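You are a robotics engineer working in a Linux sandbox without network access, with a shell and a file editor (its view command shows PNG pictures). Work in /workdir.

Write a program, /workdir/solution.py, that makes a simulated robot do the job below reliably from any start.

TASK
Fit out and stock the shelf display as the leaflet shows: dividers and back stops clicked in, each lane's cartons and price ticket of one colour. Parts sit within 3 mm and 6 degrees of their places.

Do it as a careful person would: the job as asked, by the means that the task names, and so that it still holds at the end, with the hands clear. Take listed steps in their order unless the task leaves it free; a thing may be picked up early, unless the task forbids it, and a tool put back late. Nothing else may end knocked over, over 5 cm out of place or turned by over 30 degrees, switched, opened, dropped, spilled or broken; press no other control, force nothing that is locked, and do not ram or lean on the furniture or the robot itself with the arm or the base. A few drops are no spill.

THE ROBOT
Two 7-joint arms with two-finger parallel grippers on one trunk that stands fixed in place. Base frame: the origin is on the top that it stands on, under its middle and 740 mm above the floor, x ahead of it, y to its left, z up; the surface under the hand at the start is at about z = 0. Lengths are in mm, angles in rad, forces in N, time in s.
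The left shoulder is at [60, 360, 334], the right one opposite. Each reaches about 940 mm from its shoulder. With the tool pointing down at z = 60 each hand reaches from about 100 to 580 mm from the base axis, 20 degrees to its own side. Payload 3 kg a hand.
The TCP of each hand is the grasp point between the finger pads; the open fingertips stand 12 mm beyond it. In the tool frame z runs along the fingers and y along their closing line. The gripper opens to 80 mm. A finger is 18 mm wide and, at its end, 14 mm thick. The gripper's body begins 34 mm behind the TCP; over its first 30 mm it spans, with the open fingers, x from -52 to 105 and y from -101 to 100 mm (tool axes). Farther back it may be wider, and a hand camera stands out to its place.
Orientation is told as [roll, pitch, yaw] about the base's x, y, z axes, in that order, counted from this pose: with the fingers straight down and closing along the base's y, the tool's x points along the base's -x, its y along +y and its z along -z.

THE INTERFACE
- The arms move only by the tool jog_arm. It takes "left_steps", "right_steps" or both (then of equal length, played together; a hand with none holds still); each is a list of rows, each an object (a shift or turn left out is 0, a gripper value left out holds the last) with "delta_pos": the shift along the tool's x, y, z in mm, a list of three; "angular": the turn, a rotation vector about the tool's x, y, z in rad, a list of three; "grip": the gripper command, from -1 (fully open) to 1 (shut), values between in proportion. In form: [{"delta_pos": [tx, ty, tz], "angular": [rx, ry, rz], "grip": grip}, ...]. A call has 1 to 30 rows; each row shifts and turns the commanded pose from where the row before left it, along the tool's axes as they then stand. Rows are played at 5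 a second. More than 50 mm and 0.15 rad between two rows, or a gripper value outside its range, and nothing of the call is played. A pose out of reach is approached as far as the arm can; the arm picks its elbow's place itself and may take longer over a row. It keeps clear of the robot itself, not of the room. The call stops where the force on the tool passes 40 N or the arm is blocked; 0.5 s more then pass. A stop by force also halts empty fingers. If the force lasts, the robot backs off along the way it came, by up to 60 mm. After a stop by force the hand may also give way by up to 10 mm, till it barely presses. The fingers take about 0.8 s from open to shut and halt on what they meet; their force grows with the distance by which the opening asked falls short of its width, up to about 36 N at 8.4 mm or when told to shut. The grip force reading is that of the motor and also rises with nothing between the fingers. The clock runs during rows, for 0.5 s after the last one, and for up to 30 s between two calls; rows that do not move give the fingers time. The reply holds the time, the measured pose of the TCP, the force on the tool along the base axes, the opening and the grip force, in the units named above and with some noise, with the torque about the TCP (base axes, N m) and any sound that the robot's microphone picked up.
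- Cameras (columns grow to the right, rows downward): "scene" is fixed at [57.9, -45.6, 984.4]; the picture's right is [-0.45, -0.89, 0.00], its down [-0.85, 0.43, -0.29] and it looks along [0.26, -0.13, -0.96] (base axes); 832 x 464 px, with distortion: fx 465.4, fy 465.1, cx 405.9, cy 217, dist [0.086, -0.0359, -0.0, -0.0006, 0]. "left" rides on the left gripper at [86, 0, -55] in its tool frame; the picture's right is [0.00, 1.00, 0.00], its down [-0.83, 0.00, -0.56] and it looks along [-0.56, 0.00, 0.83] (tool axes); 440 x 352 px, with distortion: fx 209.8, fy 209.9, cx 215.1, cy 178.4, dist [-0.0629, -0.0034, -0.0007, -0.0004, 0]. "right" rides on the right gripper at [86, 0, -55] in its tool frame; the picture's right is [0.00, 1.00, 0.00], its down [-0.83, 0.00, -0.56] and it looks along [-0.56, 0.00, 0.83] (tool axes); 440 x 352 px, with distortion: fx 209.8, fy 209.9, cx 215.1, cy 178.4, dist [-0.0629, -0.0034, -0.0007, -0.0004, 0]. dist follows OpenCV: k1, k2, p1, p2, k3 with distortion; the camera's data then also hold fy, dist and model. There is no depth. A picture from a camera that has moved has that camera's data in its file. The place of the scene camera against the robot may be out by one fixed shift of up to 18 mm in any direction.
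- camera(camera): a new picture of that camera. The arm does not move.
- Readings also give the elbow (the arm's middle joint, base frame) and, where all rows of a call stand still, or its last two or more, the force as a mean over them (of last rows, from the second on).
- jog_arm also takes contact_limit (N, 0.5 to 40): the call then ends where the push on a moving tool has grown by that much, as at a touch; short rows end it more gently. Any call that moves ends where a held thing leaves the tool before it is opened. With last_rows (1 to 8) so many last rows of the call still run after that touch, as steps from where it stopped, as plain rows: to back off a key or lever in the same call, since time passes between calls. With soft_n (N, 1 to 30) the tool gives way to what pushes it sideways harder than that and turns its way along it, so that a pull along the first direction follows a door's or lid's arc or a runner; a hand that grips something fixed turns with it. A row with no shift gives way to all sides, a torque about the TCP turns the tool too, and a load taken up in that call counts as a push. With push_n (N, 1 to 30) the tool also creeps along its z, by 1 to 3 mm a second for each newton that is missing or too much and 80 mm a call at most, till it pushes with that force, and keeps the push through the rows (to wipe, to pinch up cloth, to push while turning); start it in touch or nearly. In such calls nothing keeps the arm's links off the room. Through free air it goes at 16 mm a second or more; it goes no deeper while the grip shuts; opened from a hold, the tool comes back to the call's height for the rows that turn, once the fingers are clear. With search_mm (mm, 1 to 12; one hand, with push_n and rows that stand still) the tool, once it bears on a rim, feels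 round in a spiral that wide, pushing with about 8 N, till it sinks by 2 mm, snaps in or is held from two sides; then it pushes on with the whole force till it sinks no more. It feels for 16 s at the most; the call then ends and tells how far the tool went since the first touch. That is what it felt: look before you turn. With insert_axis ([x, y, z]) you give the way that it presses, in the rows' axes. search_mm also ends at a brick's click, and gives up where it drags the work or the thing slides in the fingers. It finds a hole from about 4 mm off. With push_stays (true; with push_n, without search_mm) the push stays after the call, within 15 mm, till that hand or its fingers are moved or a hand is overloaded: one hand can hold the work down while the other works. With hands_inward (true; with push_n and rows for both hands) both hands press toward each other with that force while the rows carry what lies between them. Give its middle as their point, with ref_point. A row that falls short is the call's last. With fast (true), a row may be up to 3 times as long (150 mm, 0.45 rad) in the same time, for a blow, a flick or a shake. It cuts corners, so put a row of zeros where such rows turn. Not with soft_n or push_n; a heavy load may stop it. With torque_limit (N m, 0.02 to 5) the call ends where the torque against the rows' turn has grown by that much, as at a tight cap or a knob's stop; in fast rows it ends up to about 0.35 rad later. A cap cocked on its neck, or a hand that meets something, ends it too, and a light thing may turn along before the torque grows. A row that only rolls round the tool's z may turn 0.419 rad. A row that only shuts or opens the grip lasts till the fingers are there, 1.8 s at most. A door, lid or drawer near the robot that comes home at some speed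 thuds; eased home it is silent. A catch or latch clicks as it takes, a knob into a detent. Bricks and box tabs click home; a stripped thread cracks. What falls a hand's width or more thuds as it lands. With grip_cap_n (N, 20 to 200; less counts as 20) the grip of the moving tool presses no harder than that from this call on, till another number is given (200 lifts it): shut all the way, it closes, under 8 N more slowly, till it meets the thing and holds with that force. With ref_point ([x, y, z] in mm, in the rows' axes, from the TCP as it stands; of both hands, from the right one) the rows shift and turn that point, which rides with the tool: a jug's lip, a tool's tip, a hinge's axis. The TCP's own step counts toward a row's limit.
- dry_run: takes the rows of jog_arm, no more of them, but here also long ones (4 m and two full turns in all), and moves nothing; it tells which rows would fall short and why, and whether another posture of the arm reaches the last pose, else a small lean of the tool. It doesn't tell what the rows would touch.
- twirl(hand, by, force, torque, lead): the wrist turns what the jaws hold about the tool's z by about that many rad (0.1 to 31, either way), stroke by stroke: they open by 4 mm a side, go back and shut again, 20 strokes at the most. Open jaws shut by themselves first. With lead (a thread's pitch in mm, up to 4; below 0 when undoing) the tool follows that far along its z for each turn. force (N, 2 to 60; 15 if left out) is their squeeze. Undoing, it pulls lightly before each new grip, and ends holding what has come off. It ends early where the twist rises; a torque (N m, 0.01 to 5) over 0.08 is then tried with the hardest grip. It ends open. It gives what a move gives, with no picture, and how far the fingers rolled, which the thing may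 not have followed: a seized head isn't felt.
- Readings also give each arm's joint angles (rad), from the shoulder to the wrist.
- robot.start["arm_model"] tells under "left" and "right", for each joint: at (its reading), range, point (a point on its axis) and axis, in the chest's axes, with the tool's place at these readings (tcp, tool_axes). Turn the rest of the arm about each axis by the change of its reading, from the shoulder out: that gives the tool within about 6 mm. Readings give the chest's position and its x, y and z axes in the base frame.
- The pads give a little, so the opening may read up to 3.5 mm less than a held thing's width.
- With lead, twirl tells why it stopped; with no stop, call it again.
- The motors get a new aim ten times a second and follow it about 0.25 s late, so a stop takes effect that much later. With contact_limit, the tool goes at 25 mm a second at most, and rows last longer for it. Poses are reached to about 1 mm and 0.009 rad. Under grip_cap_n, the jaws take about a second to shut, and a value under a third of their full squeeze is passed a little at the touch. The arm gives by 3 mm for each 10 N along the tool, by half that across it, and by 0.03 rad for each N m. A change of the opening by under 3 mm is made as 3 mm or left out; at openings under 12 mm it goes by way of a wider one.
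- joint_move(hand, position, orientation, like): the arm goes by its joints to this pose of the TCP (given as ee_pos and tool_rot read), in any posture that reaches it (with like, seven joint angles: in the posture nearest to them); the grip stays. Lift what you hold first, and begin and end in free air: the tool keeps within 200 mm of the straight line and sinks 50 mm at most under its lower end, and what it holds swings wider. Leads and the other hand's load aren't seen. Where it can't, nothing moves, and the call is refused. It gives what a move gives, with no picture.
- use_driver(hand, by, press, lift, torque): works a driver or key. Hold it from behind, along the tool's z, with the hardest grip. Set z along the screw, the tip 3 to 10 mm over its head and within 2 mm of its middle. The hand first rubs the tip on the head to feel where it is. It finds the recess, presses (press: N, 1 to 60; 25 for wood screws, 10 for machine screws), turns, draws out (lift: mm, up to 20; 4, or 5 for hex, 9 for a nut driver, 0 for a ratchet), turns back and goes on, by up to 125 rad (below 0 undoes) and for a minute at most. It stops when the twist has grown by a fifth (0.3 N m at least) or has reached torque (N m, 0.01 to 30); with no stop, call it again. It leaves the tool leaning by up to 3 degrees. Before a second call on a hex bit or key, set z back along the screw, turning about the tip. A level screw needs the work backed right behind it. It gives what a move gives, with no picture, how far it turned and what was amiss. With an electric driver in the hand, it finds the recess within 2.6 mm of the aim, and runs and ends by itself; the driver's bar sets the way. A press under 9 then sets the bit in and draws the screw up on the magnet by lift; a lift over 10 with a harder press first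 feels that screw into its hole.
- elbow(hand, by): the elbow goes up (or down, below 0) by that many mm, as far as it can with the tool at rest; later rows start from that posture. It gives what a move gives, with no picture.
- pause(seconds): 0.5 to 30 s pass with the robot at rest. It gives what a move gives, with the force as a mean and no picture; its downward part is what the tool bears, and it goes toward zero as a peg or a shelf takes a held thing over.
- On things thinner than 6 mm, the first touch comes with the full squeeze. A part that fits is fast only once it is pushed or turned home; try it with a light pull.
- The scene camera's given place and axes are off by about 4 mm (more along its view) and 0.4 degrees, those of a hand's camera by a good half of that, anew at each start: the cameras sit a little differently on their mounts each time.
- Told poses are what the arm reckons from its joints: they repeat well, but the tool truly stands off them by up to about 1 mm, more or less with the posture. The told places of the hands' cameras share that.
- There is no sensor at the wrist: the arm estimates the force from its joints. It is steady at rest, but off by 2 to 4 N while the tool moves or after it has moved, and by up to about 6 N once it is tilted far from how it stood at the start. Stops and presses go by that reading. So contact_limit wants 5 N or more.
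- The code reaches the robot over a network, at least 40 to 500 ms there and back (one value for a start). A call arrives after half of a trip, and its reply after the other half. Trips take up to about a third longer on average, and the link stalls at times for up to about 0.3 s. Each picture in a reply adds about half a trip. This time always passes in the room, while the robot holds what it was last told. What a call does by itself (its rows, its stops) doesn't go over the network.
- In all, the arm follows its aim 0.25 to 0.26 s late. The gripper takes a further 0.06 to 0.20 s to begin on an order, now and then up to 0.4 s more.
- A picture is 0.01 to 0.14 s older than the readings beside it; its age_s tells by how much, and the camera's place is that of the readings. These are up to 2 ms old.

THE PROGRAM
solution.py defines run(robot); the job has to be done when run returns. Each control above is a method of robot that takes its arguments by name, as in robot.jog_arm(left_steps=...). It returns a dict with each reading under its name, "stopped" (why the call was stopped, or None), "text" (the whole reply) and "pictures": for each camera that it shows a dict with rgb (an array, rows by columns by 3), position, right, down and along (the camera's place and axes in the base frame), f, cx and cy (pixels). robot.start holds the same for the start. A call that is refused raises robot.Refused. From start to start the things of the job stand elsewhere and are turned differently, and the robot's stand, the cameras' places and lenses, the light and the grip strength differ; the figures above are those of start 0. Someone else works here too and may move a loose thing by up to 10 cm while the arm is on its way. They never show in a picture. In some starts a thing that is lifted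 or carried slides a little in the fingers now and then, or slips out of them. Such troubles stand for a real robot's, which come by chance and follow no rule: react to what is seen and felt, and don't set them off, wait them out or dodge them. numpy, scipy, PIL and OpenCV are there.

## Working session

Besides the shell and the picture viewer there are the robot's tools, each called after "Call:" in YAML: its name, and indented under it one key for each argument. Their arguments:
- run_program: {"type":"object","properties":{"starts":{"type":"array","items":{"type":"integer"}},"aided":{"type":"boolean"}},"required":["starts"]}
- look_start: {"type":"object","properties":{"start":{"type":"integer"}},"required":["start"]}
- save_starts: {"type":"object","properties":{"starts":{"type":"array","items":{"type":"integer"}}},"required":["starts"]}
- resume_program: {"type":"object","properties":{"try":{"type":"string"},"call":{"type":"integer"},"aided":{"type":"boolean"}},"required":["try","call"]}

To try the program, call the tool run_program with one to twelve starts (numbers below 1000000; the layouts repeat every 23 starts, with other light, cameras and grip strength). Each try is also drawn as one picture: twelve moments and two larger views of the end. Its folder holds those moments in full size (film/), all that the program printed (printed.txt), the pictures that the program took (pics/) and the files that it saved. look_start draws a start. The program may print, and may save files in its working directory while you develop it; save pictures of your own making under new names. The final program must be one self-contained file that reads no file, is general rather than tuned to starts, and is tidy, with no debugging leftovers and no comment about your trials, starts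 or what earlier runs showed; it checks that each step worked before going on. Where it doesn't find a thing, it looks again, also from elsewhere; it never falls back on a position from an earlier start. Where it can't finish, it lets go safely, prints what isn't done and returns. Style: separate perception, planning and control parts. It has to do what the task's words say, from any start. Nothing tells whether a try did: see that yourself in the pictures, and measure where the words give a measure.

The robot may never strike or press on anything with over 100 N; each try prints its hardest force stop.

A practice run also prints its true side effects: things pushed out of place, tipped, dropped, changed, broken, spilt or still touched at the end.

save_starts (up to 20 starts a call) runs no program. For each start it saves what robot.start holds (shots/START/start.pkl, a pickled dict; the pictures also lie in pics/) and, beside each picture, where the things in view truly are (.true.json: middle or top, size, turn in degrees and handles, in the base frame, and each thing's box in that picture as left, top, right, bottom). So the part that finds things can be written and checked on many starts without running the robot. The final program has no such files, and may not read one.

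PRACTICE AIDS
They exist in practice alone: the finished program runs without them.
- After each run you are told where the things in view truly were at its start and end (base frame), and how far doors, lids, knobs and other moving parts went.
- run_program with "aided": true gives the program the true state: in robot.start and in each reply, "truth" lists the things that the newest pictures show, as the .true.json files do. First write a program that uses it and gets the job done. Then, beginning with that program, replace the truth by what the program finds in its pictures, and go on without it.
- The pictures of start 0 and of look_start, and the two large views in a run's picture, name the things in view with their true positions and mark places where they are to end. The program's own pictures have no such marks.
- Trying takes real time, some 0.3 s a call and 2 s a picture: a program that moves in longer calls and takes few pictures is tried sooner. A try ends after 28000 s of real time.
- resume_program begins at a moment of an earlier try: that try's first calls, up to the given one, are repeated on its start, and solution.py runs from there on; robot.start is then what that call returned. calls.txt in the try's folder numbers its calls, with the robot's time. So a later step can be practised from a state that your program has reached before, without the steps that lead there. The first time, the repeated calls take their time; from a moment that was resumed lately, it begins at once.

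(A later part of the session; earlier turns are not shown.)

```bash
cd /workdir; python3 - <<'E'
s=open('src/b_robot.py').read()
s=s.replace("TRUNK = Boxes.spanning((-55, 35, -35, 35, 0, 1300), (-70, 80, -45, 45, 0, 110))",
"""TRUNK = (Boxes.spanning((-70, 80, -45, 45, 0, 110))
         + Boxes.spanning((-30, 30, -25, 25, 0, 1200)).at(pose((0, 0, 100), rot_y(-0.22))))""")
open('src/b_robot.py','w').write(s)
E
cat > src/f_motion.py <<'E'


# =============================================================================
# PLANNING: postures and ways through free space
# =============================================================================

JOINT_SWEEP = np.array([800.0, 800, 550, 600, 280, 280, 130])
SELF_PAIRS = ((0, 5), (0, 6), (0, 7), (1, 5), (1, 6), (1, 7), (2, 6), (2, 7), (3, 7))


class Space:
    """The room as one arm meets it, with the other arm at rest and, maybe, a load in the hand."""

    def __init__(self, hand, obstacles, other_joints, load=None):
        self.hand, self.load = hand, load
        self.obstacles = obstacles + TRUNK
        self.radius, self.link = SPHERES[:, 3], SPHERE_LINK
        if load is not None:
            self.radius = np.concatenate([self.radius, load[:, 3]])
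            self.link = np.concatenate([self.link, [HAND_LINK] * len(load)])
        self.other = sphere_places(other_hand(hand), other_joints)
        self.pairs = np.nonzero(sum(np.outer(self.link == a, self.link == b) for a, b in SELF_PAIRS))

    def clearance(self, joints, near_work=False):
        """Least distance for each posture. Near the work the hand's own room is judged elsewhere."""
        places = sphere_places(self.hand, np.atleast_2d(joints), self.load)
        outer = (self.link >= 2) & ((self.link < HAND_LINK) | (not near_work))
        room = (self.obstacles.distance(places[:, outer]).min(-1) - self.radius[outer]).min(-1)
        i, j = self.pairs
        own = (np.linalg.norm(places[:, i] - places[:, j], axis=-1) - self.radius[i] - self.radius[j]).min(-1)
        square = (places ** 2).sum(-1)[..., None] - 2 * places @ self.other.T + (self.other ** 2).sum(-1)
        other = (np.sqrt(np.maximum(square, 0)) - self.radius[:, None] - SPHERES[:, 3]).min((1, 2))
        return np.minimum(room, np.minimum(own, other - 15.0))

    def line_is_free(self, a, b, margins):
        """Whether the straight way between two postures keeps the wanted room; less is asked near its ends."""
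        length = np.linalg.norm((b - a) * JOINT_SWEEP)
        share = np.linspace(0, 1, int(length / 22) + 2)
        wanted = np.minimum(margins[1], np.minimum(margins[0] + 0.1 * share * length,
                                                   margins[2] + 0.1 * (1 - share) * length))
        for some in (slice(None, None, 6), slice(None)):
            if (self.clearance(a + share[some, None] * (b - a)) < wanted[some] - 0.5).any():
                return False
        return True

    def way(self, start, goal, rng, margin=25.0):
        """Postures that lead from start to goal by free straight lines, or None."""
        ends = np.minimum(self.clearance([start, goal]) - 2.0, margin)

        def free(a, b):
            at = [ends[0] if q is start else ends[1] if q is goal else margin for q in (a, b)]
            return self.line_is_free(a, b, (at[0], margin, at[1]))

        if free(start, goal):
            return [goal]
        for rise in (60, 130, 220):
            raised = [follow(self.hand, q, shifted(tool_pose(self.hand, q), rise * Z))[0] for q in (start, goal)]
            chain = [start] + raised + [goal]
            if limit_margin(np.array(raised)).min() > 0.03 and all(map(free, chain, chain[1:])):
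                return self._shortened(chain, free)[1:]
        chain = self._grow_trees(start, goal, free, rng)
        return chain and self._shortened(chain, free)[1:]

    @staticmethod
    def _shortened(chain, free):
        short, at = [chain[0]], 0
        while at < len(chain) - 1:
            at = next(k for k in range(len(chain) - 1, at, -1) if k == at + 1 or free(chain[at], chain[k]))
            short.append(chain[at])
        return short

    @staticmethod
    def _grow_trees(start, goal, free, rng):
        """Grows a random tree from either end till the two meet."""
        trees = [[(start, None)], [(goal, None)]]

        def nearest(tree, q):
            return int(np.argmin([np.linalg.norm((node - q) * JOINT_SWEEP) for node, _ in tree]))

        def trail(tree, k):
            return [] if k is None else trail(tree, tree[k][1]) + [tree[k][0]]

        for turn in range(500):
            mine, theirs = trees[turn % 2], trees[1 - turn % 2]
            aim = start + rng.random() * (goal - start) + rng.normal(size=7) * (0.35 + turn / 400)
            aim = np.clip(aim, JOINT_LOW + 0.08, JOINT_HIGH - 0.08)
            k = nearest(mine, aim)
            step = aim - mine[k][0]
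            node = mine[k][0] + step * min(1.0, 450 / np.linalg.norm(step * JOINT_SWEEP))
            if not free(mine[k][0], node):
                continue
            mine.append((node, k))
            k = nearest(theirs, node)
            if free(node, theirs[k][0]):
                chain = trail(mine, len(mine) - 1) + trail(theirs, k)[::-1]
                return chain[::-1] if turn % 2 else chain
        return None

    def rated_postures(self, tools, near_work=False, margin=8.0):
        """Postures at the first tool pose from which the arm can follow all the others, best first."""
        first = postures(self.hand, tools[0])
        first = first[(np.abs(first[:, 2]) < 2.0) | (np.abs(first[:, 1]) < 0.6)]
        joints, cost = first, np.zeros(len(first))
        for k, tool in enumerate(tools):
            if k and len(first):
                joints, reached = follow(self.hand, joints, tool)
                keep = reached & (limit_margin(joints) > 0.04)
                first, joints, cost = first[keep], joints[keep], cost[keep]
            if not len(first):
                break
            room = self.clearance(joints, near_work)
            cost = np.maximum(cost, posture_cost(self.hand, joints) + 3 * np.exp(-np.maximum(room, 0) / 20))
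            keep = room > margin
            first, joints, cost = first[keep], joints[keep], cost[keep]
        order = np.argsort(cost)
        return first[order], cost[order]


def other_hand(hand):
    return HANDS[1 - HANDS.index(hand)]


def posture_cost(hand, joints):
    """Low for an upright elbow, far from joint limits and from stretched or singular postures."""
    agility = np.linalg.svd(jacobian(hand, joints), compute_uv=False)[:, -1]
    return (0.25 * joints[:, 2] ** 2 + 0.12 * joints[:, 4] ** 2 + 0.1 * joints[:, 0] ** 2
            + 3 * np.exp(-limit_margin(joints) / 0.12) + 4 * np.exp(-agility / 0.07))
E
cat > dev/probe2.py <<'E'

import pickle,time
np.set_printoptions(precision=3,suppress=True,linewidth=170)
CAM_P=np.array([86.,0,-55]); CAM_A=unit([-0.562,0,0.827])
def rpy(R): return Rotation.from_matrix(R@TOOL_DOWN).as_euler('xyz')
class P:
    def __init__(s,robot,wall):
        s.r=robot; s.last=robot.start; s.shots=[]; s.rng=np.random.default_rng(0); s.aim={h:s.tool(h) for h in HANDS}
        B=[Boxes.spanning((-90,900,-1500,1500,-100,0),(745,900,-1500,1500,0,1500),(-600,900,wall-200,wall-5,0,1500),(520,740,wall+380,wall+860,0,120),(600,740,wall+380,wall+860,0,230),(200,740,wall+1010,wall+1700,0,70),(420,740,wall+1000,wall+1700,0,240))]
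        s.things=[]
        for t in robot.start['truth']:
            T=flat_pose(*t['centre'][:2],np.radians(t['yaw']),t['centre'][2]); b=Boxes([0,0,0],np.array(t['size'])/2).at(T); s.things.append((t['name'],T))
            if t['name']=='lane divider': b=Boxes.spanning((-4,100,-70,70,-25,25)).at(T)
            if t['name']=='front fence': b=Boxes.spanning((-25,25,-2,100,-19,40)).at(T)
            B.append(b)
        s.room=Boxes.joined(B)
    def q(s,h): return np.array(s.last[h+'_joint angles'])
    def tool(s,h): return pose(s.last[h+'_ee_pos'],Rotation.from_euler('xyz',s.last[h+'_tool_rot']).as_matrix()@TOOL_DOWN)
    def space(s,h): return Space(h,s.room,s.q(other_hand(h)))
    def err(s,h,T): 
        M=s.tool(h); return np.concatenate([M[:3,3]-T[:3,3],1000*rotvec_of(M[:3,:3]@T[:3,:3].T)]).round(1)
    def hop(s,h,q):
        T=tool_pose(h,q)
        try: s.last=s.r.joint_move(hand=h,position=T[:3,3].tolist(),orientation=rpy(T[:3,:3]).tolist(),like=q.tolist())
        except s.r.Refused as e: print('  REFUSED',e,q); return False
        s.aim[h]=T
        if s.last['stopped']: print('STOP',s.last['stopped']); raise SystemExit
        if np.abs(s.q(h)-q).max()>.03: print('  dq',s.q(h)-q)
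        return True
    def toq(s,h,q,margin=25):
        w=s.space(h).way(s.q(h),q,s.rng,margin)
        if not w: print('no way'); return False
        for g in w:
            a=s.q(h); n=int(np.ceil(np.linalg.norm((g-a)*JOINT_SWEEP)/600))
            for k in range(1,n+1):
                if not s.hop(h,a+(g-a)*k/n): return False
        return True
    def to(s,h,T,margin=8):
        Q,c=s.space(h).rated_postures([T],margin=margin)
        if not len(Q): print('no posture',h,T[:3,3]); return False
        return s.toq(h,Q[np.argmin(c+.1*np.abs(Q-s.q(h)).sum(1))])
    def jog(s,h,T,step=20.,extra=[],**k):
        A=s.aim[h]; d,a=apart(A,T); n=max(1,int(np.ceil(max(d/step,a/.12)))); rows=[]
        for i in range(n):
            D=inverse(between(A,T,i/n))@between(A,T,(i+1)/n); rows.append({'delta_pos':D[:3,3].tolist(),'angular':rotvec_of(D[:3,:3]).tolist()})
        s.last=s.r.jog_arm(**{h+'_steps':rows+extra},**k); s.aim[h]=T
        if s.last['stopped']: print('STOP',s.last['stopped']); s.aim[h]=s.tool(h)
    def grip(s,h,gap,**k):
        s.last=s.r.jog_arm(**{h+'_steps':[{'grip':1-gap/40}]},**k); print(h,'grip',gap,s.last[h+'_finger_gap'],s.last[h+'_gripper_force'])
    def shot(s,c,tag=''):
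        r=s.r.camera(camera=c); d=dict(r['pictures'][c]); d['tag']=tag; d['cam']=c; d['truth']=r.get('truth')
        d['read']={k:v for k,v in s.last.items() if k not in('pictures','truth')}; s.shots.append(d); return d
    def view(s,target,dist,yaw,tilt,tag,hands=HANDS):
        R=rot_z(yaw)@rot_y(0.597-tilt)@TOOL_DOWN; T=pose(np.array(target,float)-dist*(R@CAM_A)-R@CAM_P,R)
        for h in hands:
            if s.to(h,T): s.shot(h,tag); return True
    def save(s,name='shots.pkl'): pickle.dump(s.shots,open(name,'wb'))
E
cat > dev/expA.py <<'E'
def run(robot):
    b=P(robot,-980); h='right'; t0=time.time()
    b.to('left',pose((300,400,400),TOOL_DOWN))
    T=pose((450,-420,300),TOOL_DOWN); Q,c=b.space(h).rated_postures([T])
    for q in (Q[0],Q[len(Q)//2]):
        print('like',q); b.toq(h,q); print(' got',b.q(h),'err',b.err(h,T),b.last['t'])
        for d in ([0,0,-40],[0,0,-40],[0,0,0],[0,0,80]):
            b.jog(h,shifted(b.aim[h],d)); print(' jog',d,b.q(h),b.err(h,b.aim[h]),b.last[h+'_force'])
        for i in range(4):
            b.jog(h,b.aim[h]@inverse(b.tool(h))@T); print(' corr',b.err(h,T),b.last[h+'_force'])
        b.last=robot.pause(seconds=1); print(' pause',b.err(h,T),b.last[h+'_force'])
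    print('real',time.time()-t0,b.last['t'])
    for r,yaw in ((220,0),(190,np.pi/2),(160,0),(160,np.pi),(135,np.pi)):
        T=pose((60+r,-360,160),rot_z(yaw)@TOOL_DOWN); T2=shifted(T,[0,0,-90]); sp=b.space(h)
        Q,c=sp.rated_postures([T,T2],margin=0); print('r',r,'yaw',yaw,len(Q),c[:1])
        if not len(Q): continue
        print(' like',Q[0],sp.clearance(Q[0]),'end',follow(h,Q[0],T2)[0],sp.clearance(follow(h,Q[0],T2)[0]))
        if not b.toq(h,Q[0],12): continue
        print(' dry',robot.dry_run(right_steps=[{'delta_pos':[0,0,30]}]*3)['text'])
        for d in ([0,0,-45],[0,0,-45],[0,0,90]):
            b.jog(h,shifted(b.aim[h],d),10); print(' jog',d,b.q(h),b.err(h,b.aim[h]),b.last[h+'_force'],sp.clearance(b.q(h)))
    print('real',time.time()-t0,b.last['t'])
E
cat src/a_geometry.py src/b_robot.py src/f_motion.py dev/probe2.py dev/expA.py > solution.py
```

```text
(no output)
```

Call:
run_program:
  starts: [20]
  aided: true

```text
start 20: the program ran to its end; ended at 33 s after 26 calls; force stops 0; side effects: none; picture: runs/007_start20/film.png
truly, at the start (base frame, mm): display base middle [284.0, -405.0, 14.0], turned 179.0 degrees; front fence middle [205.0, -589.0, 27.0], turned -117.0 degrees; price ticket middle [128.0, -635.0, 23.0], turned -117.0 degrees; descaler carton middle [309.0, -880.0, 40.0], turned 73.0 degrees; descaler carton middle [573.0, -684.0, 40.0], turned -116.0 degrees; front fence middle [171.0, -656.0, 27.0], turned -117.0 degrees; price ticket middle [94.0, -702.0, 23.0], turned -117.0 degrees; drain cleaner carton middle [440.0, -489.0, 40.0], turned -86.0 degrees; drain cleaner carton middle [491.0, -822.0, 40.0], turned 114.0 degrees; front fence middle [137.0, -723.0, 27.0], turned -117.0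 degrees; price ticket middle [162.0, -568.0, 23.0], turned -117.0 degrees; cistern block carton middle [447.0, -669.0, 40.0], turned -58.0 degrees; cistern block carton middle [399.0, -593.0, 40.0], turned 91.0 degrees; display header middle [355.0, -173.0, 71.0], turned -105.0 degrees; lane divider middle [223.0, -66.0, 33.0], turned -105.0 degrees; lane divider middle [211.0, -110.0, 33.0], turned -105.0 degrees
truly, at the end (base frame, mm): display base middle [284.0, -405.0, 14.0], turned 179.0 degrees; descaler carton middle [309.0, -880.0, 40.0], turned 73.0 degrees; descaler carton middle [573.0, -684.0, 40.0], turned -116.0 degrees; front fence middle [171.0, -656.0, 27.0], turned -117.0 degrees; price ticket middle [94.0, -702.0, 23.0], turned -117.0 degrees; drain cleaner carton middle [440.0, -489.0, 40.0], turned -86.0 degrees; drain cleaner carton middle [491.0, -822.0, 40.0], turned 114.0 degrees; front fence middle [137.0, -723.0, 27.0], turned -117.0 degrees; cistern block carton middle [447.0, -669.0, 40.0], turned -58.0 degrees; cistern block carton middle [399.0, -593.0, 40.0], turned 91.0 degrees; display header middle [355.0, -173.0, 71.0], turned -105.0 degrees; lane divider middle [223.0, -66.0, 33.0], turned -105.0 degrees; lane divider middle [211.0, -110.0, 33.0], turned -105.0 degrees; lane divider middle [199.0, -155.0, 33.0], turned -105.0 degrees; lane divider middle [187.0, -199.0, 33.0], turned -105.0 degrees; back stop middle [262.0, -618.0, 37.0], turned -117.0 degrees
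  dq [ 0.053 -0.001 -0.057  0.003  0.008 -0.003 -0.007]
like [-0.056 -0.433 -0.094  2.601 -0.048  0.972 -0.114]
 got [-0.059 -0.431 -0.087  2.599 -0.047  0.974 -0.113] err [ 0.6  0.7  0.2 -2.   2.   0. ] 11.2
 jog [0, 0, -40] [-0.059 -0.368 -0.094  2.658 -0.045  0.852 -0.119] [-0.5  0.1  0.1 -0.   2.   0. ] [0.1, 0.4, -1.9]
 jog [0, 0, -40] [-0.058 -0.284 -0.099  2.702 -0.042  0.724 -0.122] [-0.1  0.  -0.2 -0.   2.   0. ] [-0.3, 1.7, -0.4]
 jog [0, 0, 0] [-0.058 -0.286 -0.099  2.702 -0.042  0.724 -0.122] [-0.2 -0.1  0.1 -0.  -0.   0. ] [-0.1, 1.6, -0.2]
 jog [0, 0, 80] [-0.061 -0.433 -0.089  2.601 -0.045  0.972 -0.115] [-0.2  0.2  0.  -0.  -0.   0. ] [-0.7, 1.2, -1.8]
 corr [-0.1 -0.1  0.   0.   0.   0. ] [-0.8, 1.3, -1.5]
 corr [-0.1 -0.1  0.   0.   0.   0. ] [-1.0, 1.1, -1.6]
 corr [-0.1 -0.1  0.   0.   0.   0. ] [-0.9, 1.1, -1.5]
 corr [-0.1 -0.1  0.   0.   0.   0. ] [-1.0, 1.1, -1.5]
 pause [-0.1 -0.1  0.   0.   0.   0. ] [-0.8, 1.1, -1.4]
like [-1.174 -0.742  0.946  2.56   0.64   1.16  -0.667]
 got [-1.176 -0.745  0.946  2.562  0.648  1.161 -0.672] err [ 0.1  0.1  0.2  2.  -4.   0. ] 23.8
 jog [0, 0, -40] [-1.187 -0.677  1.019  2.616  0.674  1.033 -0.67 ] [ 0.5  0.   0.2  2.  -4.   0. ] [0.2, 1.1, -3.3]
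 jog [0, 0, -40] [-1.239 -0.606  1.131  2.66   0.716  0.906 -0.681] [ 0.   0.4 -0.2  2.  -4.   0. ] [-1.6, 0.8, -3.0]
 jog [0, 0, 0] [-1.237 -0.606  1.129  2.66   0.717  0.906 -0.681] [ 0.   0.5  0.1  2.  -4.   0. ] [-1.5, 0.7, -2.8]
 jog [0, 0, 80] [-1.164 -0.738  0.937  2.564  0.639  1.154 -0.665] [-0.4 -0.1  0.   2.  -5.   0. ] [1.8, 1.4, -1.5]
 corr [-0.2 -0.3 -0.1 -5.   2.   0. ] [2.3, 1.8, -2.2]
 corr [ 0.8  0.7 -0.2  0.   9.   0. ] [1.5, 1.7, -1.4]
 corr [-0.2  0.  -0.5  2.  -5.   0. ] [1.0, 0.5, -2.2]
 corr [-0.1 -0.1  0.9  2.  -3.   0. ] [1.0, 0.0, -1.5]
 pause [-0.1 -0.1  0.8  2.  -3.   0. ] [1.0, -0.1, -1.5]
real 17.331928968429565 32.9
r 220 yaw 0 0 []
r 190 yaw 1.5707963267948966 0 []
r 160 yaw 0 0 []
r 160 yaw 3.141592653589793 0 []
r 135 yaw 3.141592653589793 0 []
real 17.33999991416931 32.9
```

```bash
cd /workdir; cat > dev/t3.py <<'E'
exec(open('/workdir/src/a_geometry.py').read()+open('/workdir/src/b_robot.py').read()+open('/workdir/src/f_motion.py').read())
np.set_printoptions(precision=2,suppress=True,linewidth=170)
h='right'
sp=Space(h,Boxes.spanning((-90,900,-1500,1500,-100,0)),np.array([0,-.5,0,2,0,1,0.]))
for r,yaw in ((260,0),(220,0),(220,np.pi),(190,np.pi/2),(160,0),(160,np.pi),(135,np.pi)):
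  for z in (160,50):
    T=pose((60+r,-360,z),rot_z(yaw)@TOOL_DOWN); Q=postures(h,T,144)
    if not len(Q): print(r,yaw,z,'none'); continue
    c=sp.clearance(Q,True); k=np.argmax(np.minimum(c,limit_margin(Q)*200))
    P=sphere_places(h,Q[k]); i,j=sp.pairs; d=np.linalg.norm(P[i]-P[j],axis=1)-sp.radius[i]-sp.radius[j]; m=d.argmin()
    print(r,round(yaw,1),z,len(Q),Q[k],round(c[k],1),round(limit_margin(Q[k]),2),sp.link[i[m]],sp.link[j[m]],SPHERES[j[m]],np.linalg.svd(jacobian(h,Q[k]))[1][-1].round(2))
E
python3 dev/t3.py
```

```text
260 0 160 none
260 0 50 91 [-0.31  0.32  0.48  2.64  2.54 -0.26 -2.41] 82.9 0.32 0 7 [ 86.   0. -62.  26.] 0.15
220 0 160 none
220 0 50 86 [-0.19  0.25  0.36  2.75  2.64 -0.18 -2.49] 43.2 0.22 0 7 [ 86.   0. -62.  26.] 0.12
220 3.141592653589793 160 none
220 3.1 50 104 [-0.21  0.25  0.4   2.76  2.59 -0.18  0.72] 105.8 0.28 2 6 [-88.   0. -42.  52.] 0.11
190 1.5707963267948966 160 none
190 1.6 50 34 [ 0.11  0.19 -0.31  2.85 -2.64 -0.13  0.88] 15.1 0.19 0 7 [  0.  72. -60.  38.] 0.09
160 0 160 none
160 0 50 13 [ 0.    0.15  0.18  2.92  2.79 -0.08 -2.61] -15.8 0.08 0 7 [ 86.   0. -62.  26.] 0.08
160 3.141592653589793 160 none
160 3.1 50 26 [ 0.01  0.15  0.2   2.92  2.74 -0.08  0.61] 52.2 0.11 1 6 [-88.   0.  40.  50.] 0.07
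135 3.141592653589793 160 none
135 3.141592653589793 50 none
```

```bash
cd /workdir; cat > dev/expB.py <<'E'
def run(robot):
    b=P(robot,-580); t0=time.time(); pi=np.pi
    try:
        b.to('right',pose((400,-350,400),TOOL_DOWN))
        F=[T for n,T in b.things if n=='front fence']; F.sort(key=lambda T:T[1,3]); tray=F[1]; ty=yaw_of(tray)+pi/2
        D=[T for n,T in b.things if n=='lane divider']; D.sort(key=lambda T:-T[1,3]); rack=D[0]; ry=yaw_of(rack)+pi/2
        H=[T for n,T in b.things if n=='display header'][0]
        B=[T for n,T in b.things if n=='display base'][0]
        L=('left',); R=('right',)
        for yaw in (0,-pi/2,pi/2,pi): b.view(B[:3,3]*[1,1,0],230,yaw,0.3,'base',L)
        for loc,d,yaw,t in (((0,0,0),220,0,0),((-40,0,0),180,-pi/2,.8),((-40,0,0),180,-pi/2,0.2),((-75,50,0),160,-pi/2,0.9),((0,50,0),170,0,0.),((0,50,0),170,-pi/2,0.6),((0,-48,0),160,0,0.9),((-40,-48,0),160,-.6,0.9),((0,0,0),190,pi,0.7),((0,0,0),190,0,-0.5),((-75,0,0),140,0,0),((-75,-24,0),140,-pi/2,0.4)):
            b.view(apply(tray,loc),d,ty+yaw,t,'tray',L)
        b.to('left',pose((400,400,450),TOOL_DOWN))
        for loc,d,yaw,t in (((69,0,0),230,0,0),((138,0,0),170,pi/2,1.0),((69,0,0),200,pi/2,0.5),((69,-40,0),190,0,0.8),((100,30,0),180,0.7,0.8),((69,60,0),330,0,0.3),((69,150,20),230,0,0.8),((69,150,20),260,pi/2,0.5)):
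            b.view(apply(rack,loc),d,ry+yaw,t,'rack',R)
        b.to('right',pose((400,-350,400),TOOL_DOWN))
        for yaw in (0,pi/2,pi):
            b.to('left',pose((450,130,330),rot_z(yaw)@TOOL_DOWN))
            b.view([450,130,370],260,pi/2,pi/2,'hand',R)
            b.shots[-1]['other']=b.tool('left')
        for g in (80,50,20,0):
            b.grip('left',g); b.shot('left','fingers'); 
            if g==50:
                b.to('left',pose((450,130,330),rot_z(pi/2)@TOOL_DOWN)); b.view([450,130,330],190,pi/2,pi/2,'hand',R); b.shots[-1]['other']=b.tool('left')
        print('real',time.time()-t0,b.last['t'])
    finally: b.save()
E
cat src/a_geometry.py src/b_robot.py src/f_motion.py dev/probe2.py dev/expB.py > solution.py
```

```text
(no output)
```

Call:
run_program:
  starts: [16]
  aided: true

```text
start 16: the program ran to its end; ended at 62 s after 46 calls; force stops 0; side effects: none; picture: runs/008_start16/film.png
truly, at the start (base frame, mm): display base middle [209.0, -35.0, 14.0], turned 163.0 degrees; front fence middle [248.0, -238.0, 27.0], turned -97.0 degrees; price ticket middle [192.0, -306.0, 23.0], turned -97.0 degrees; descaler carton middle [251.0, -488.0, 40.0], turned -155.0 degrees; descaler carton middle [554.0, -292.0, 40.0], turned -106.0 degrees; front fence middle [239.0, -312.0, 27.0], turned -97.0 degrees; price ticket middle [183.0, -381.0, 23.0], turned -97.0 degrees; drain cleaner carton middle [408.0, 0.0, 40.0], turned 122.0 degrees; drain cleaner carton middle [406.0, -398.0, 40.0], turned 11.0 degrees; front fence middle [230.0, -386.0, 27.0], turned -97.0 degrees; price ticket middle [201.0, -232.0, 23.0], turned -97.0 degrees; cistern block carton middle [421.0, -281.0, 40.0], turned 29.0 degrees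; cistern block carton middle [404.0, -159.0, 40.0], turned -27.0 degrees; display header middle [399.0, 257.0, 71.0], turned -80.0 degrees; lane divider middle [234.0, 298.0, 33.0], turned -80.0 degrees; lane divider middle [242.0, 253.0, 33.0], turned -80.0 degrees
truly, at the end (base frame, mm): display base middle [209.0, -35.0, 14.0], turned 163.0 degrees; front fence middle [248.0, -238.0, 27.0], turned -97.0 degrees; price ticket middle [192.0, -306.0, 23.0], turned -97.0 degrees; descaler carton middle [251.0, -488.0, 40.0], turned -155.0 degrees; front fence middle [239.0, -312.0, 27.0], turned -97.0 degrees; price ticket middle [183.0, -381.0, 23.0], turned -97.0 degrees; drain cleaner carton middle [408.0, 0.0, 40.0], turned 122.0 degrees; drain cleaner carton middle [406.0, -398.0, 40.0], turned 11.0 degrees; front fence middle [230.0, -386.0, 27.0], turned -97.0 degrees; price ticket middle [201.0, -232.0, 23.0], turned -97.0 degrees; cistern block carton middle [421.0, -281.0, 40.0], turned 29.0 degrees; cistern block carton middle [404.0, -159.0, 40.0], turned -27.0 degrees; display header middle [399.0, 257.0, 71.0], turned -80.0 degrees; lane divider middle [234.0, 298.0, 33.0], turned -80.0 degrees; lane divider middle [242.0, 253.0, 33.0], turned -80.0 degrees; lane divider middle [250.0, 207.0, 33.0], turned -80.0 degrees
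  dq [ 0.111 -0.002 -0.109 -0.001  0.008  0.003 -0.011]
no posture left [ 278.932 -316.903  153.167]
no posture left [ 241.156 -294.438  119.442]
no way
no posture left [ 164.731 -302.881   99.639]
no posture left [ 176.103 -248.715   99.639]
no posture left [ 269.952 -315.8    126.469]
no posture left [ 319.802 -321.921   92.108]
no posture left [ 288.063 -242.461   73.167]
no posture left [ 221.995 -253.561   85.186]
no way
no posture right [285.604 237.035 169.167]
no posture right [265.319 120.381 108.002]
no posture right [248.69  214.69  145.458]
no posture right [166.253 215.99  128.858]
no posture right [259.24  178.806 121.891]
no posture right [274.202 235.024 270.513]
no posture right [325.111 244.001 176.73 ]
no posture right [401.405 212.415 218.116]
left grip 80 79.9 0.0
left grip 50 49.9 0.0
no posture right [450.     33.833 370.228]
left grip 20 19.9 0.2
left grip 0 0.0 33.7
real 45.59266924858093 61.8
```

```bash
cd /workdir; python3 -c "
import pickle
S=pickle.load(open('runs/008_start16/shots.pkl','rb'))
for i,s in enumerate(S): print(i,s['tag'],s['cam'],s['position'],s['along'].round(2))"; python3 dev/view.py runs/008_start16/shots.pkl "[4,5,6,7,8,9]" 3 1.5 1.2
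```

```text
0 base left [141.5 -35.  217.6] [ 0.29 -0.   -0.96]
1 base left [209.   32.6 217.7] [-0.   -0.3  -0.96]
2 base left [ 209.2 -103.   217.6] [ 0.    0.3  -0.96]
3 base left [276.6 -34.3 217.6] [-0.29 -0.   -0.96]
4 tray left [ 259.3 -145.   150.4] [-0.09 -0.71 -0.69]
5 tray left [ 313.7 -120.3  125. ] [-0.1  -0.78 -0.62]
6 tray left [ 299.6 -224.1  165.4] [-0.07 -0.56 -0.83]
7 hand right [ 450.  -128.9  370.4] [ 0.  1. -0.]
8 hand right [ 449.9 -129.   370.4] [ 0.  1. -0.]
9 hand right [ 449.9 -129.   370.4] [ 0.  1. -0.]
10 fingers left [535.7 130.5 382.8] [-0.57 -0.   -0.82]
11 fingers left [535.7 130.5 382.8] [-0.57 -0.   -0.82]
12 fingers left [450.3  44.8 383.4] [ 0.    0.56 -0.83]
13 fingers left [450.3  44.8 383.4] [ 0.    0.56 -0.83]
```

View /tmp/v.png

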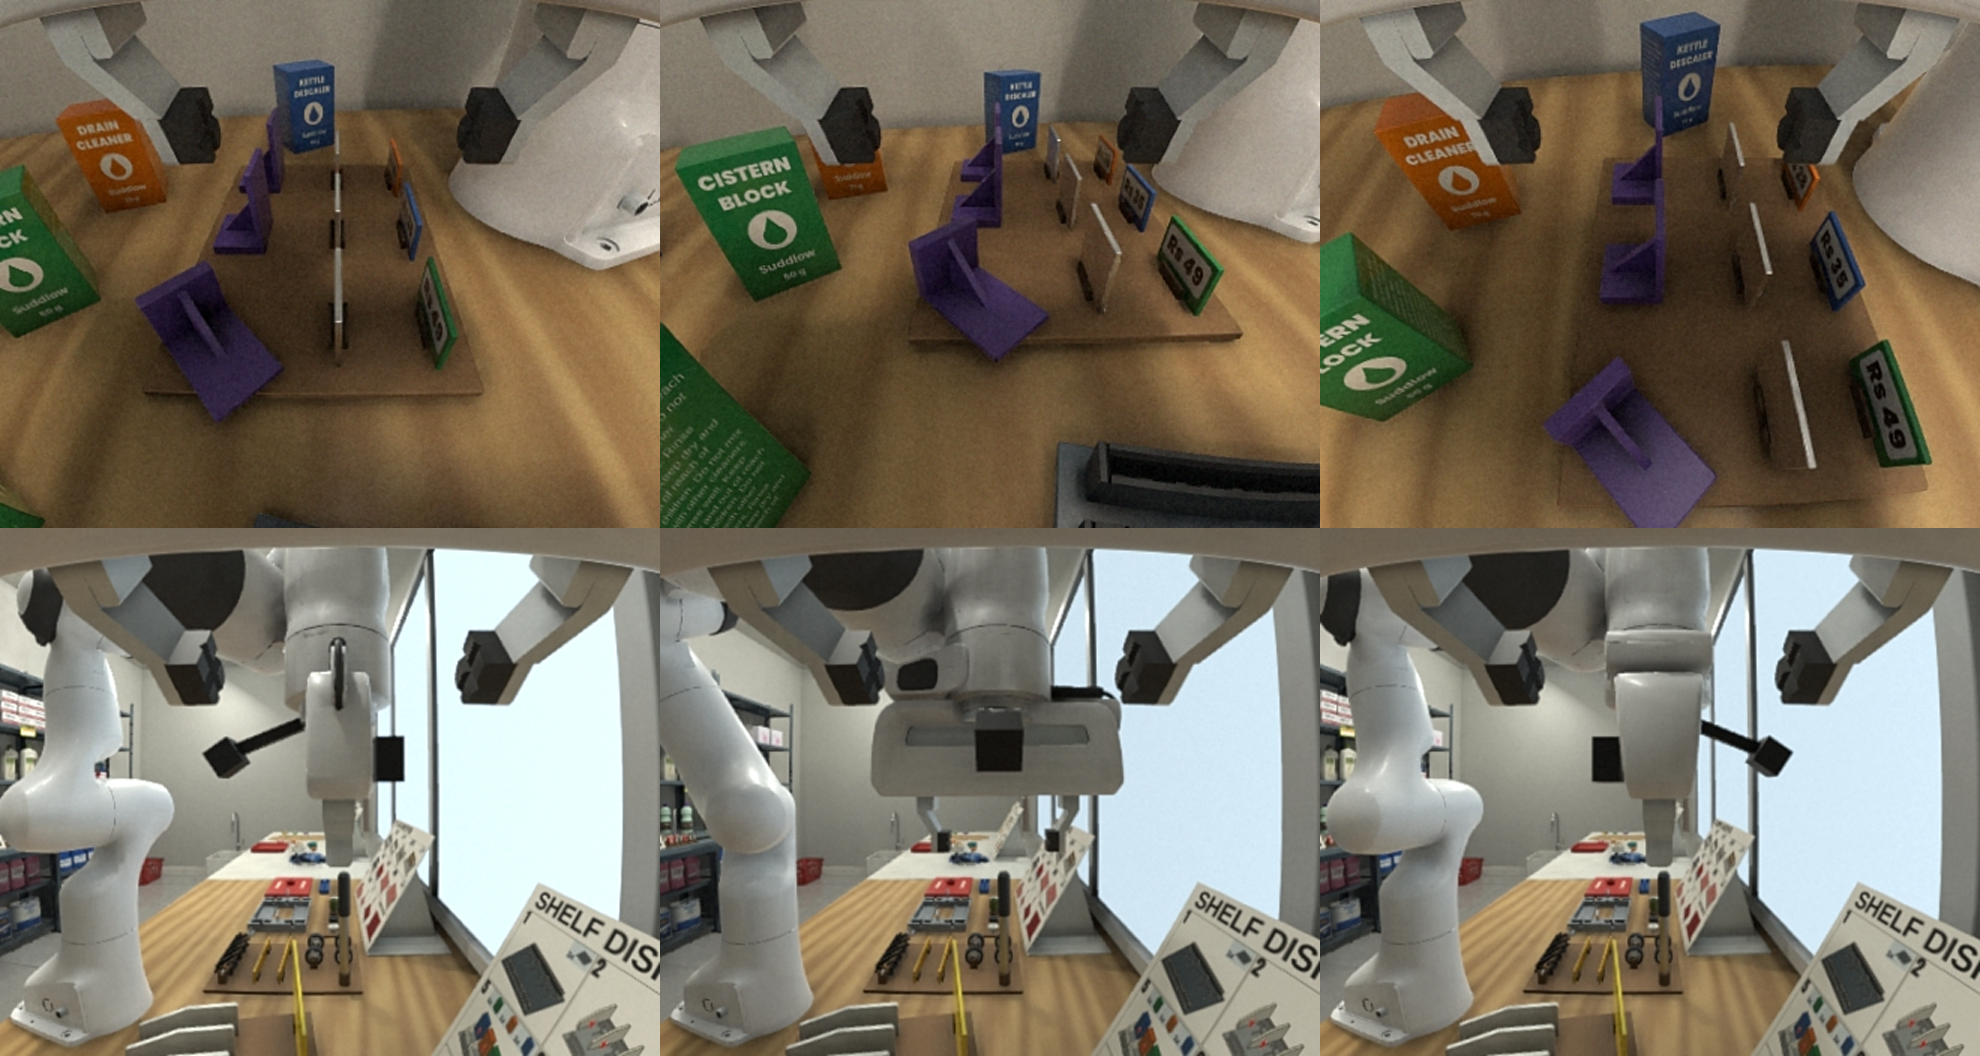

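```bash
cd /workdir; python3 - <<'E'
import sys;sys.path.insert(0,'/workdir/dev')
from cam import *
S=pickle.load(open('runs/008_start16/shots.pkl','rb'))
o=[]
T=S[7]['other']; o.append(ortho(Cam(S[7]),T[:3,3],T[:3,0],-T[:3,2],(-70,120),(-25,180),3.6,grid=20,gain=1.5))
T=S[8]['other']; o.append(ortho(Cam(S[8]),T[:3,3],T[:3,1],-T[:3,2],(-125,125),(-25,180),3.6,grid=20,gain=1.5))
cv2.imwrite('/tmp/v.png',np.hstack(o)[:,:,::-1])
E
cat > dev/expB.py <<'E'
def run(robot):
    b=P(robot,-680); t0=time.time(); pi=np.pi
    try:
        b.to('left',pose((150,700,450),rot_z(1.3)@TOOL_DOWN))
        F=[T for n,T in b.things if n=='front fence']; F.sort(key=lambda T:T[1,3]); tray=F[1]; ty=yaw_of(tray)+pi/2
        D=[T for n,T in b.things if n=='lane divider']; D.sort(key=lambda T:-T[1,3]); rack=D[0]; ry=yaw_of(rack)+pi/2
        B=[T for n,T in b.things if n=='display base'][0]
        L=('left',); R=('right',)
        for yaw in (0,-pi/2,pi/2,pi): b.view(B[:3,3]*[1,1,0],230,yaw,0.3,'base',R)
        for loc,d,yaw,t in (((69,0,0),230,0,0),((138,0,0),170,pi/2,1.0),((69,0,0),200,pi/2,0.5),((69,-40,0),190,0,0.8),((100,30,0),180,0.7,0.8),((69,60,0),330,0,0.3),((69,150,20),230,0,0.8),((69,150,20),260,pi/2,0.5),((138,0,0),170,-pi/2,-0.6),((138,-50,0),150,pi/2,0.1)):
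            b.view(apply(rack,loc),d,ry+yaw,t,'rack',R)
        for loc,d,yaw,t in (((0,0,0),220,0,0),((0,50,0),170,0,0.),((0,50,0),170,-pi/2,0.6),((0,-48,0),160,0,0.9),((0,-48,0),160,-.6,0.9),((0,-48,0),160,pi,-0.6),((0,0,0),190,pi,0.7),((0,0,0),190,0,-0.5),((-75,0,0),140,0,0),((-75,-24,0),140,-pi/2,0.4),((-75,60,0),140,-pi/2,1.),((-75,60,0),140,pi/2,-.7),((0,-24,0),140,pi,0.5),((0,-48,0),150,pi,0.)):
            b.view(apply(tray,loc),d,ty+yaw,t,'tray',R)
        for g in (80,50,20,7):
            b.grip('right',g); b.shot('right','fingers'); 
        print('real',time.time()-t0,b.last['t'])
    finally: b.save()
E
cat src/a_geometry.py src/b_robot.py src/f_motion.py dev/probe2.py dev/expB.py > solution.py
```

```text
(no output)
```

View /tmp/v.png

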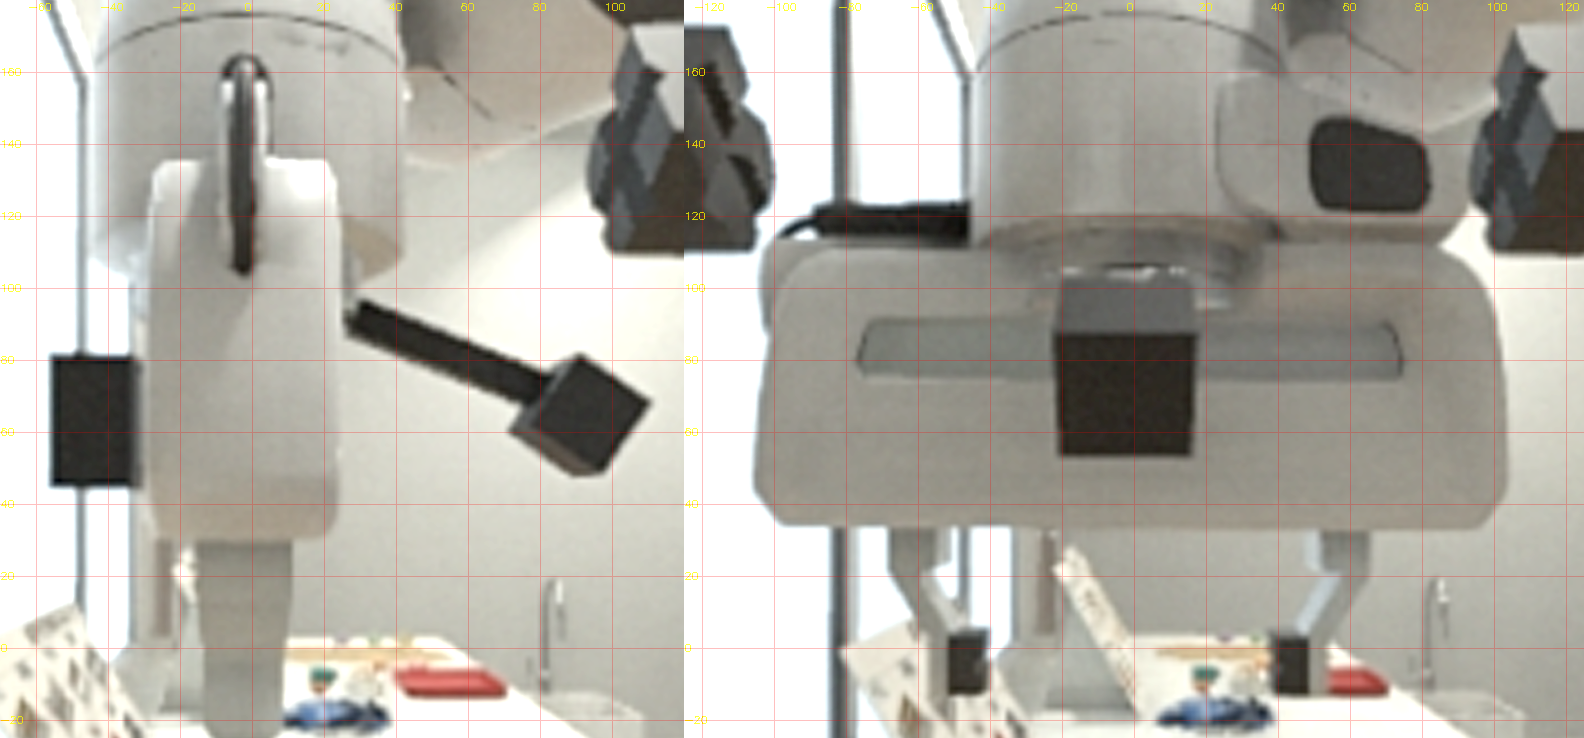

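Call:
run_program:
  starts: [6]
  aided: true

```text
start 6: the program ran to its end; ended at 97 s after 62 calls; force stops 0; side effects: none; picture: runs/009_start6/film.png
truly, at the start (base frame, mm): display base middle [305.0, -140.0, 14.0], turned -90.0 degrees; front fence middle [266.0, -314.0, 27.0], turned -87.0 degrees; price ticket middle [222.0, -391.0, 23.0], turned -87.0 degrees; descaler carton middle [551.0, -402.0, 40.0], turned -69.0 degrees; front fence middle [270.0, -389.0, 27.0], turned -87.0 degrees; price ticket middle [225.0, -466.0, 23.0], turned -87.0 degrees; drain cleaner carton middle [460.0, -273.0, 40.0], turned -88.0 degrees; drain cleaner carton middle [453.0, -591.0, 40.0], turned 147.0 degrees; front fence middle [273.0, -463.0, 27.0], turned -87.0 degrees; price ticket middle [218.0, -316.0, 23.0], turned -87.0 degrees; cistern block carton middle [465.0, -366.0, 40.0], turned -108.0 degrees; cistern block carton middle [461.0, -148.0, 40.0], turned 168.0 degrees; display header middle [390.0, 154.0, 71.0], turned -92.0 degrees; lane divider middle [238.0, 229.0, 33.0], turned -92.0 degrees; lane divider middle [236.0, 183.0, 33.0], turned -92.0 degrees; lane divider middle [234.0, 137.0, 33.0], turned -92.0 degrees
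truly, at the end (base frame, mm): display base middle [305.0, -140.0, 14.0], turned -90.0 degrees; front fence middle [266.0, -314.0, 27.0], turned -87.0 degrees; price ticket middle [222.0, -391.0, 23.0], turned -87.0 degrees; descaler carton middle [78.0, -534.0, 40.0], turned -145.0 degrees; descaler carton middle [551.0, -402.0, 40.0], turned -69.0 degrees; front fence middle [270.0, -389.0, 27.0], turned -87.0 degrees; price ticket middle [225.0, -466.0, 23.0], turned -87.0 degrees; drain cleaner carton middle [460.0, -273.0, 40.0], turned -88.0 degrees; drain cleaner carton middle [453.0, -591.0, 40.0], turned 147.0 degrees; front fence middle [273.0, -463.0, 27.0], turned -87.0 degrees; price ticket middle [218.0, -316.0, 23.0], turned -87.0 degrees; cistern block carton middle [465.0, -366.0, 40.0], turned -108.0 degrees; cistern block carton middle [461.0, -148.0, 40.0], turned 168.0 degrees; display header middle [390.0, 154.0, 71.0], turned -92.0 degrees; lane divider middle [238.0, 229.0, 33.0], turned -92.0 degrees; lane divider middle [236.0, 183.0, 33.0], turned -92.0 degrees
  dq [ 0.095  0.    -0.085  0.004 -0.019 -0.002  0.024]
  dq [-0.032  0.005  0.033 -0.001 -0.004 -0.005 -0.001]
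  dq [ 0.065  0.018 -0.082  0.01  -0.071 -0.012  0.044]
  dq [ 0.007 -0.002 -0.014  0.005 -0.044 -0.004  0.034]
  dq [-0.003  0.001  0.011 -0.003  0.037  0.005 -0.032]
no posture right [154.682 162.867 128.858]
  dq [-0.046  0.002  0.05   0.001 -0.005 -0.01   0.005]
no posture right [184.415 127.223  92.903]
  dq [-0.089  0.003  0.087  0.001 -0.002 -0.007  0.   ]
  dq [-0.069  0.     0.072  0.003  0.013 -0.004 -0.008]
  dq [ 0.043  0.005 -0.044 -0.    -0.011 -0.008  0.006]
  dq [ 0.134  0.001 -0.134 -0.004  0.026 -0.001 -0.025]
no posture right [ 195.276 -392.916   99.639]
no posture right [ 199.162 -377.544   99.639]
no posture right [ 151.603 -395.205   58.898]
no posture right [ 301.142 -387.368  126.469]
no posture right [ 351.297 -384.739   92.108]
no posture right [ 306.242 -311.998   73.167]
no posture right [ 243.106 -334.401   85.186]
no posture right [ 325.097 -293.87    85.79 ]
no posture right [ 322.826 -250.54    36.399]
  dq [-0.164 -0.002  0.17   0.006  0.015  0.009 -0.014]
  dq [-0.461  0.     0.453  0.001  0.012 -0.003 -0.016]
  dq [-0.032 -0.001  0.017  0.004  0.024  0.004 -0.039]
no posture right [ 181.898 -393.617   83.167]
right grip 80 80.1 0.0
right grip 50 50.0 0.1
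right grip 20 19.9 0.1
right grip 7 8.0 0.1
real 62.83913564682007 96.8
```

```bash
cd /workdir; python3 -c "
import pickle
S=pickle.load(open('runs/009_start6/shots.pkl','rb'))
for i,s in enumerate(S): print(i,s['tag'],s['cam'],s['position'],s['along'].round(2))"; python3 dev/view.py runs/009_start6/shots.pkl "[4,5,6,8,9,10,11,12,13]" 3 1.4 1.2
```

```text
0 base right [ 237.4 -139.7  218.9] [ 0.3  -0.   -0.95]
1 base right [305.3 -73.1 219.3] [ 0.   -0.3  -0.96]
2 base right [ 305.7 -206.9  219.1] [ 0.    0.29 -0.96]
3 base right [ 371.8 -139.9  218.8] [-0.3   0.   -0.96]
4 rack right [236.3 159.8 262.1] [ 0. -0. -1.]
5 rack right [228.6 -50.6 125.2] [ 0.03  0.84 -0.54]
6 rack right [232.9  65.3 208. ] [ 0.02  0.48 -0.88]
7 rack right [163.9  49.4 157.9] [ 0.57  0.44 -0.7 ]
8 rack right [199.  161.3 347.4] [ 0.3  -0.01 -0.95]
9 rack right [221.9 160.9 213. ] [ 0.72 -0.03 -0.7 ]
10 rack right [380.9  31.5 280.6] [ 0.02  0.48 -0.88]
11 rack right [229.6  -5.5 172.1] [ 0.02  0.57 -0.82]
12 tray right [ 270.3 -388.6  245.9] [ 0. -0. -1.]
13 tray right [ 320.9 -386.6  196.1] [-0. -0. -1.]
14 tray right [ 314.6 -291.6  166.7] [ 0.03 -0.57 -0.82]
15 tray right [ 312.5 -386.6  149.8] [-0.48 -0.03 -0.88]
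16 fingers right [ 312.3 -386.8  149.3] [-0.48 -0.03 -0.88]
17 fingers right [ 312.3 -386.8  149.3] [-0.48 -0.03 -0.88]
18 fingers right [ 312.3 -386.8  149.3] [-0.48 -0.03 -0.88]
19 fingers right [ 312.3 -386.8  149.3] [-0.48 -0.03 -0.88]
```

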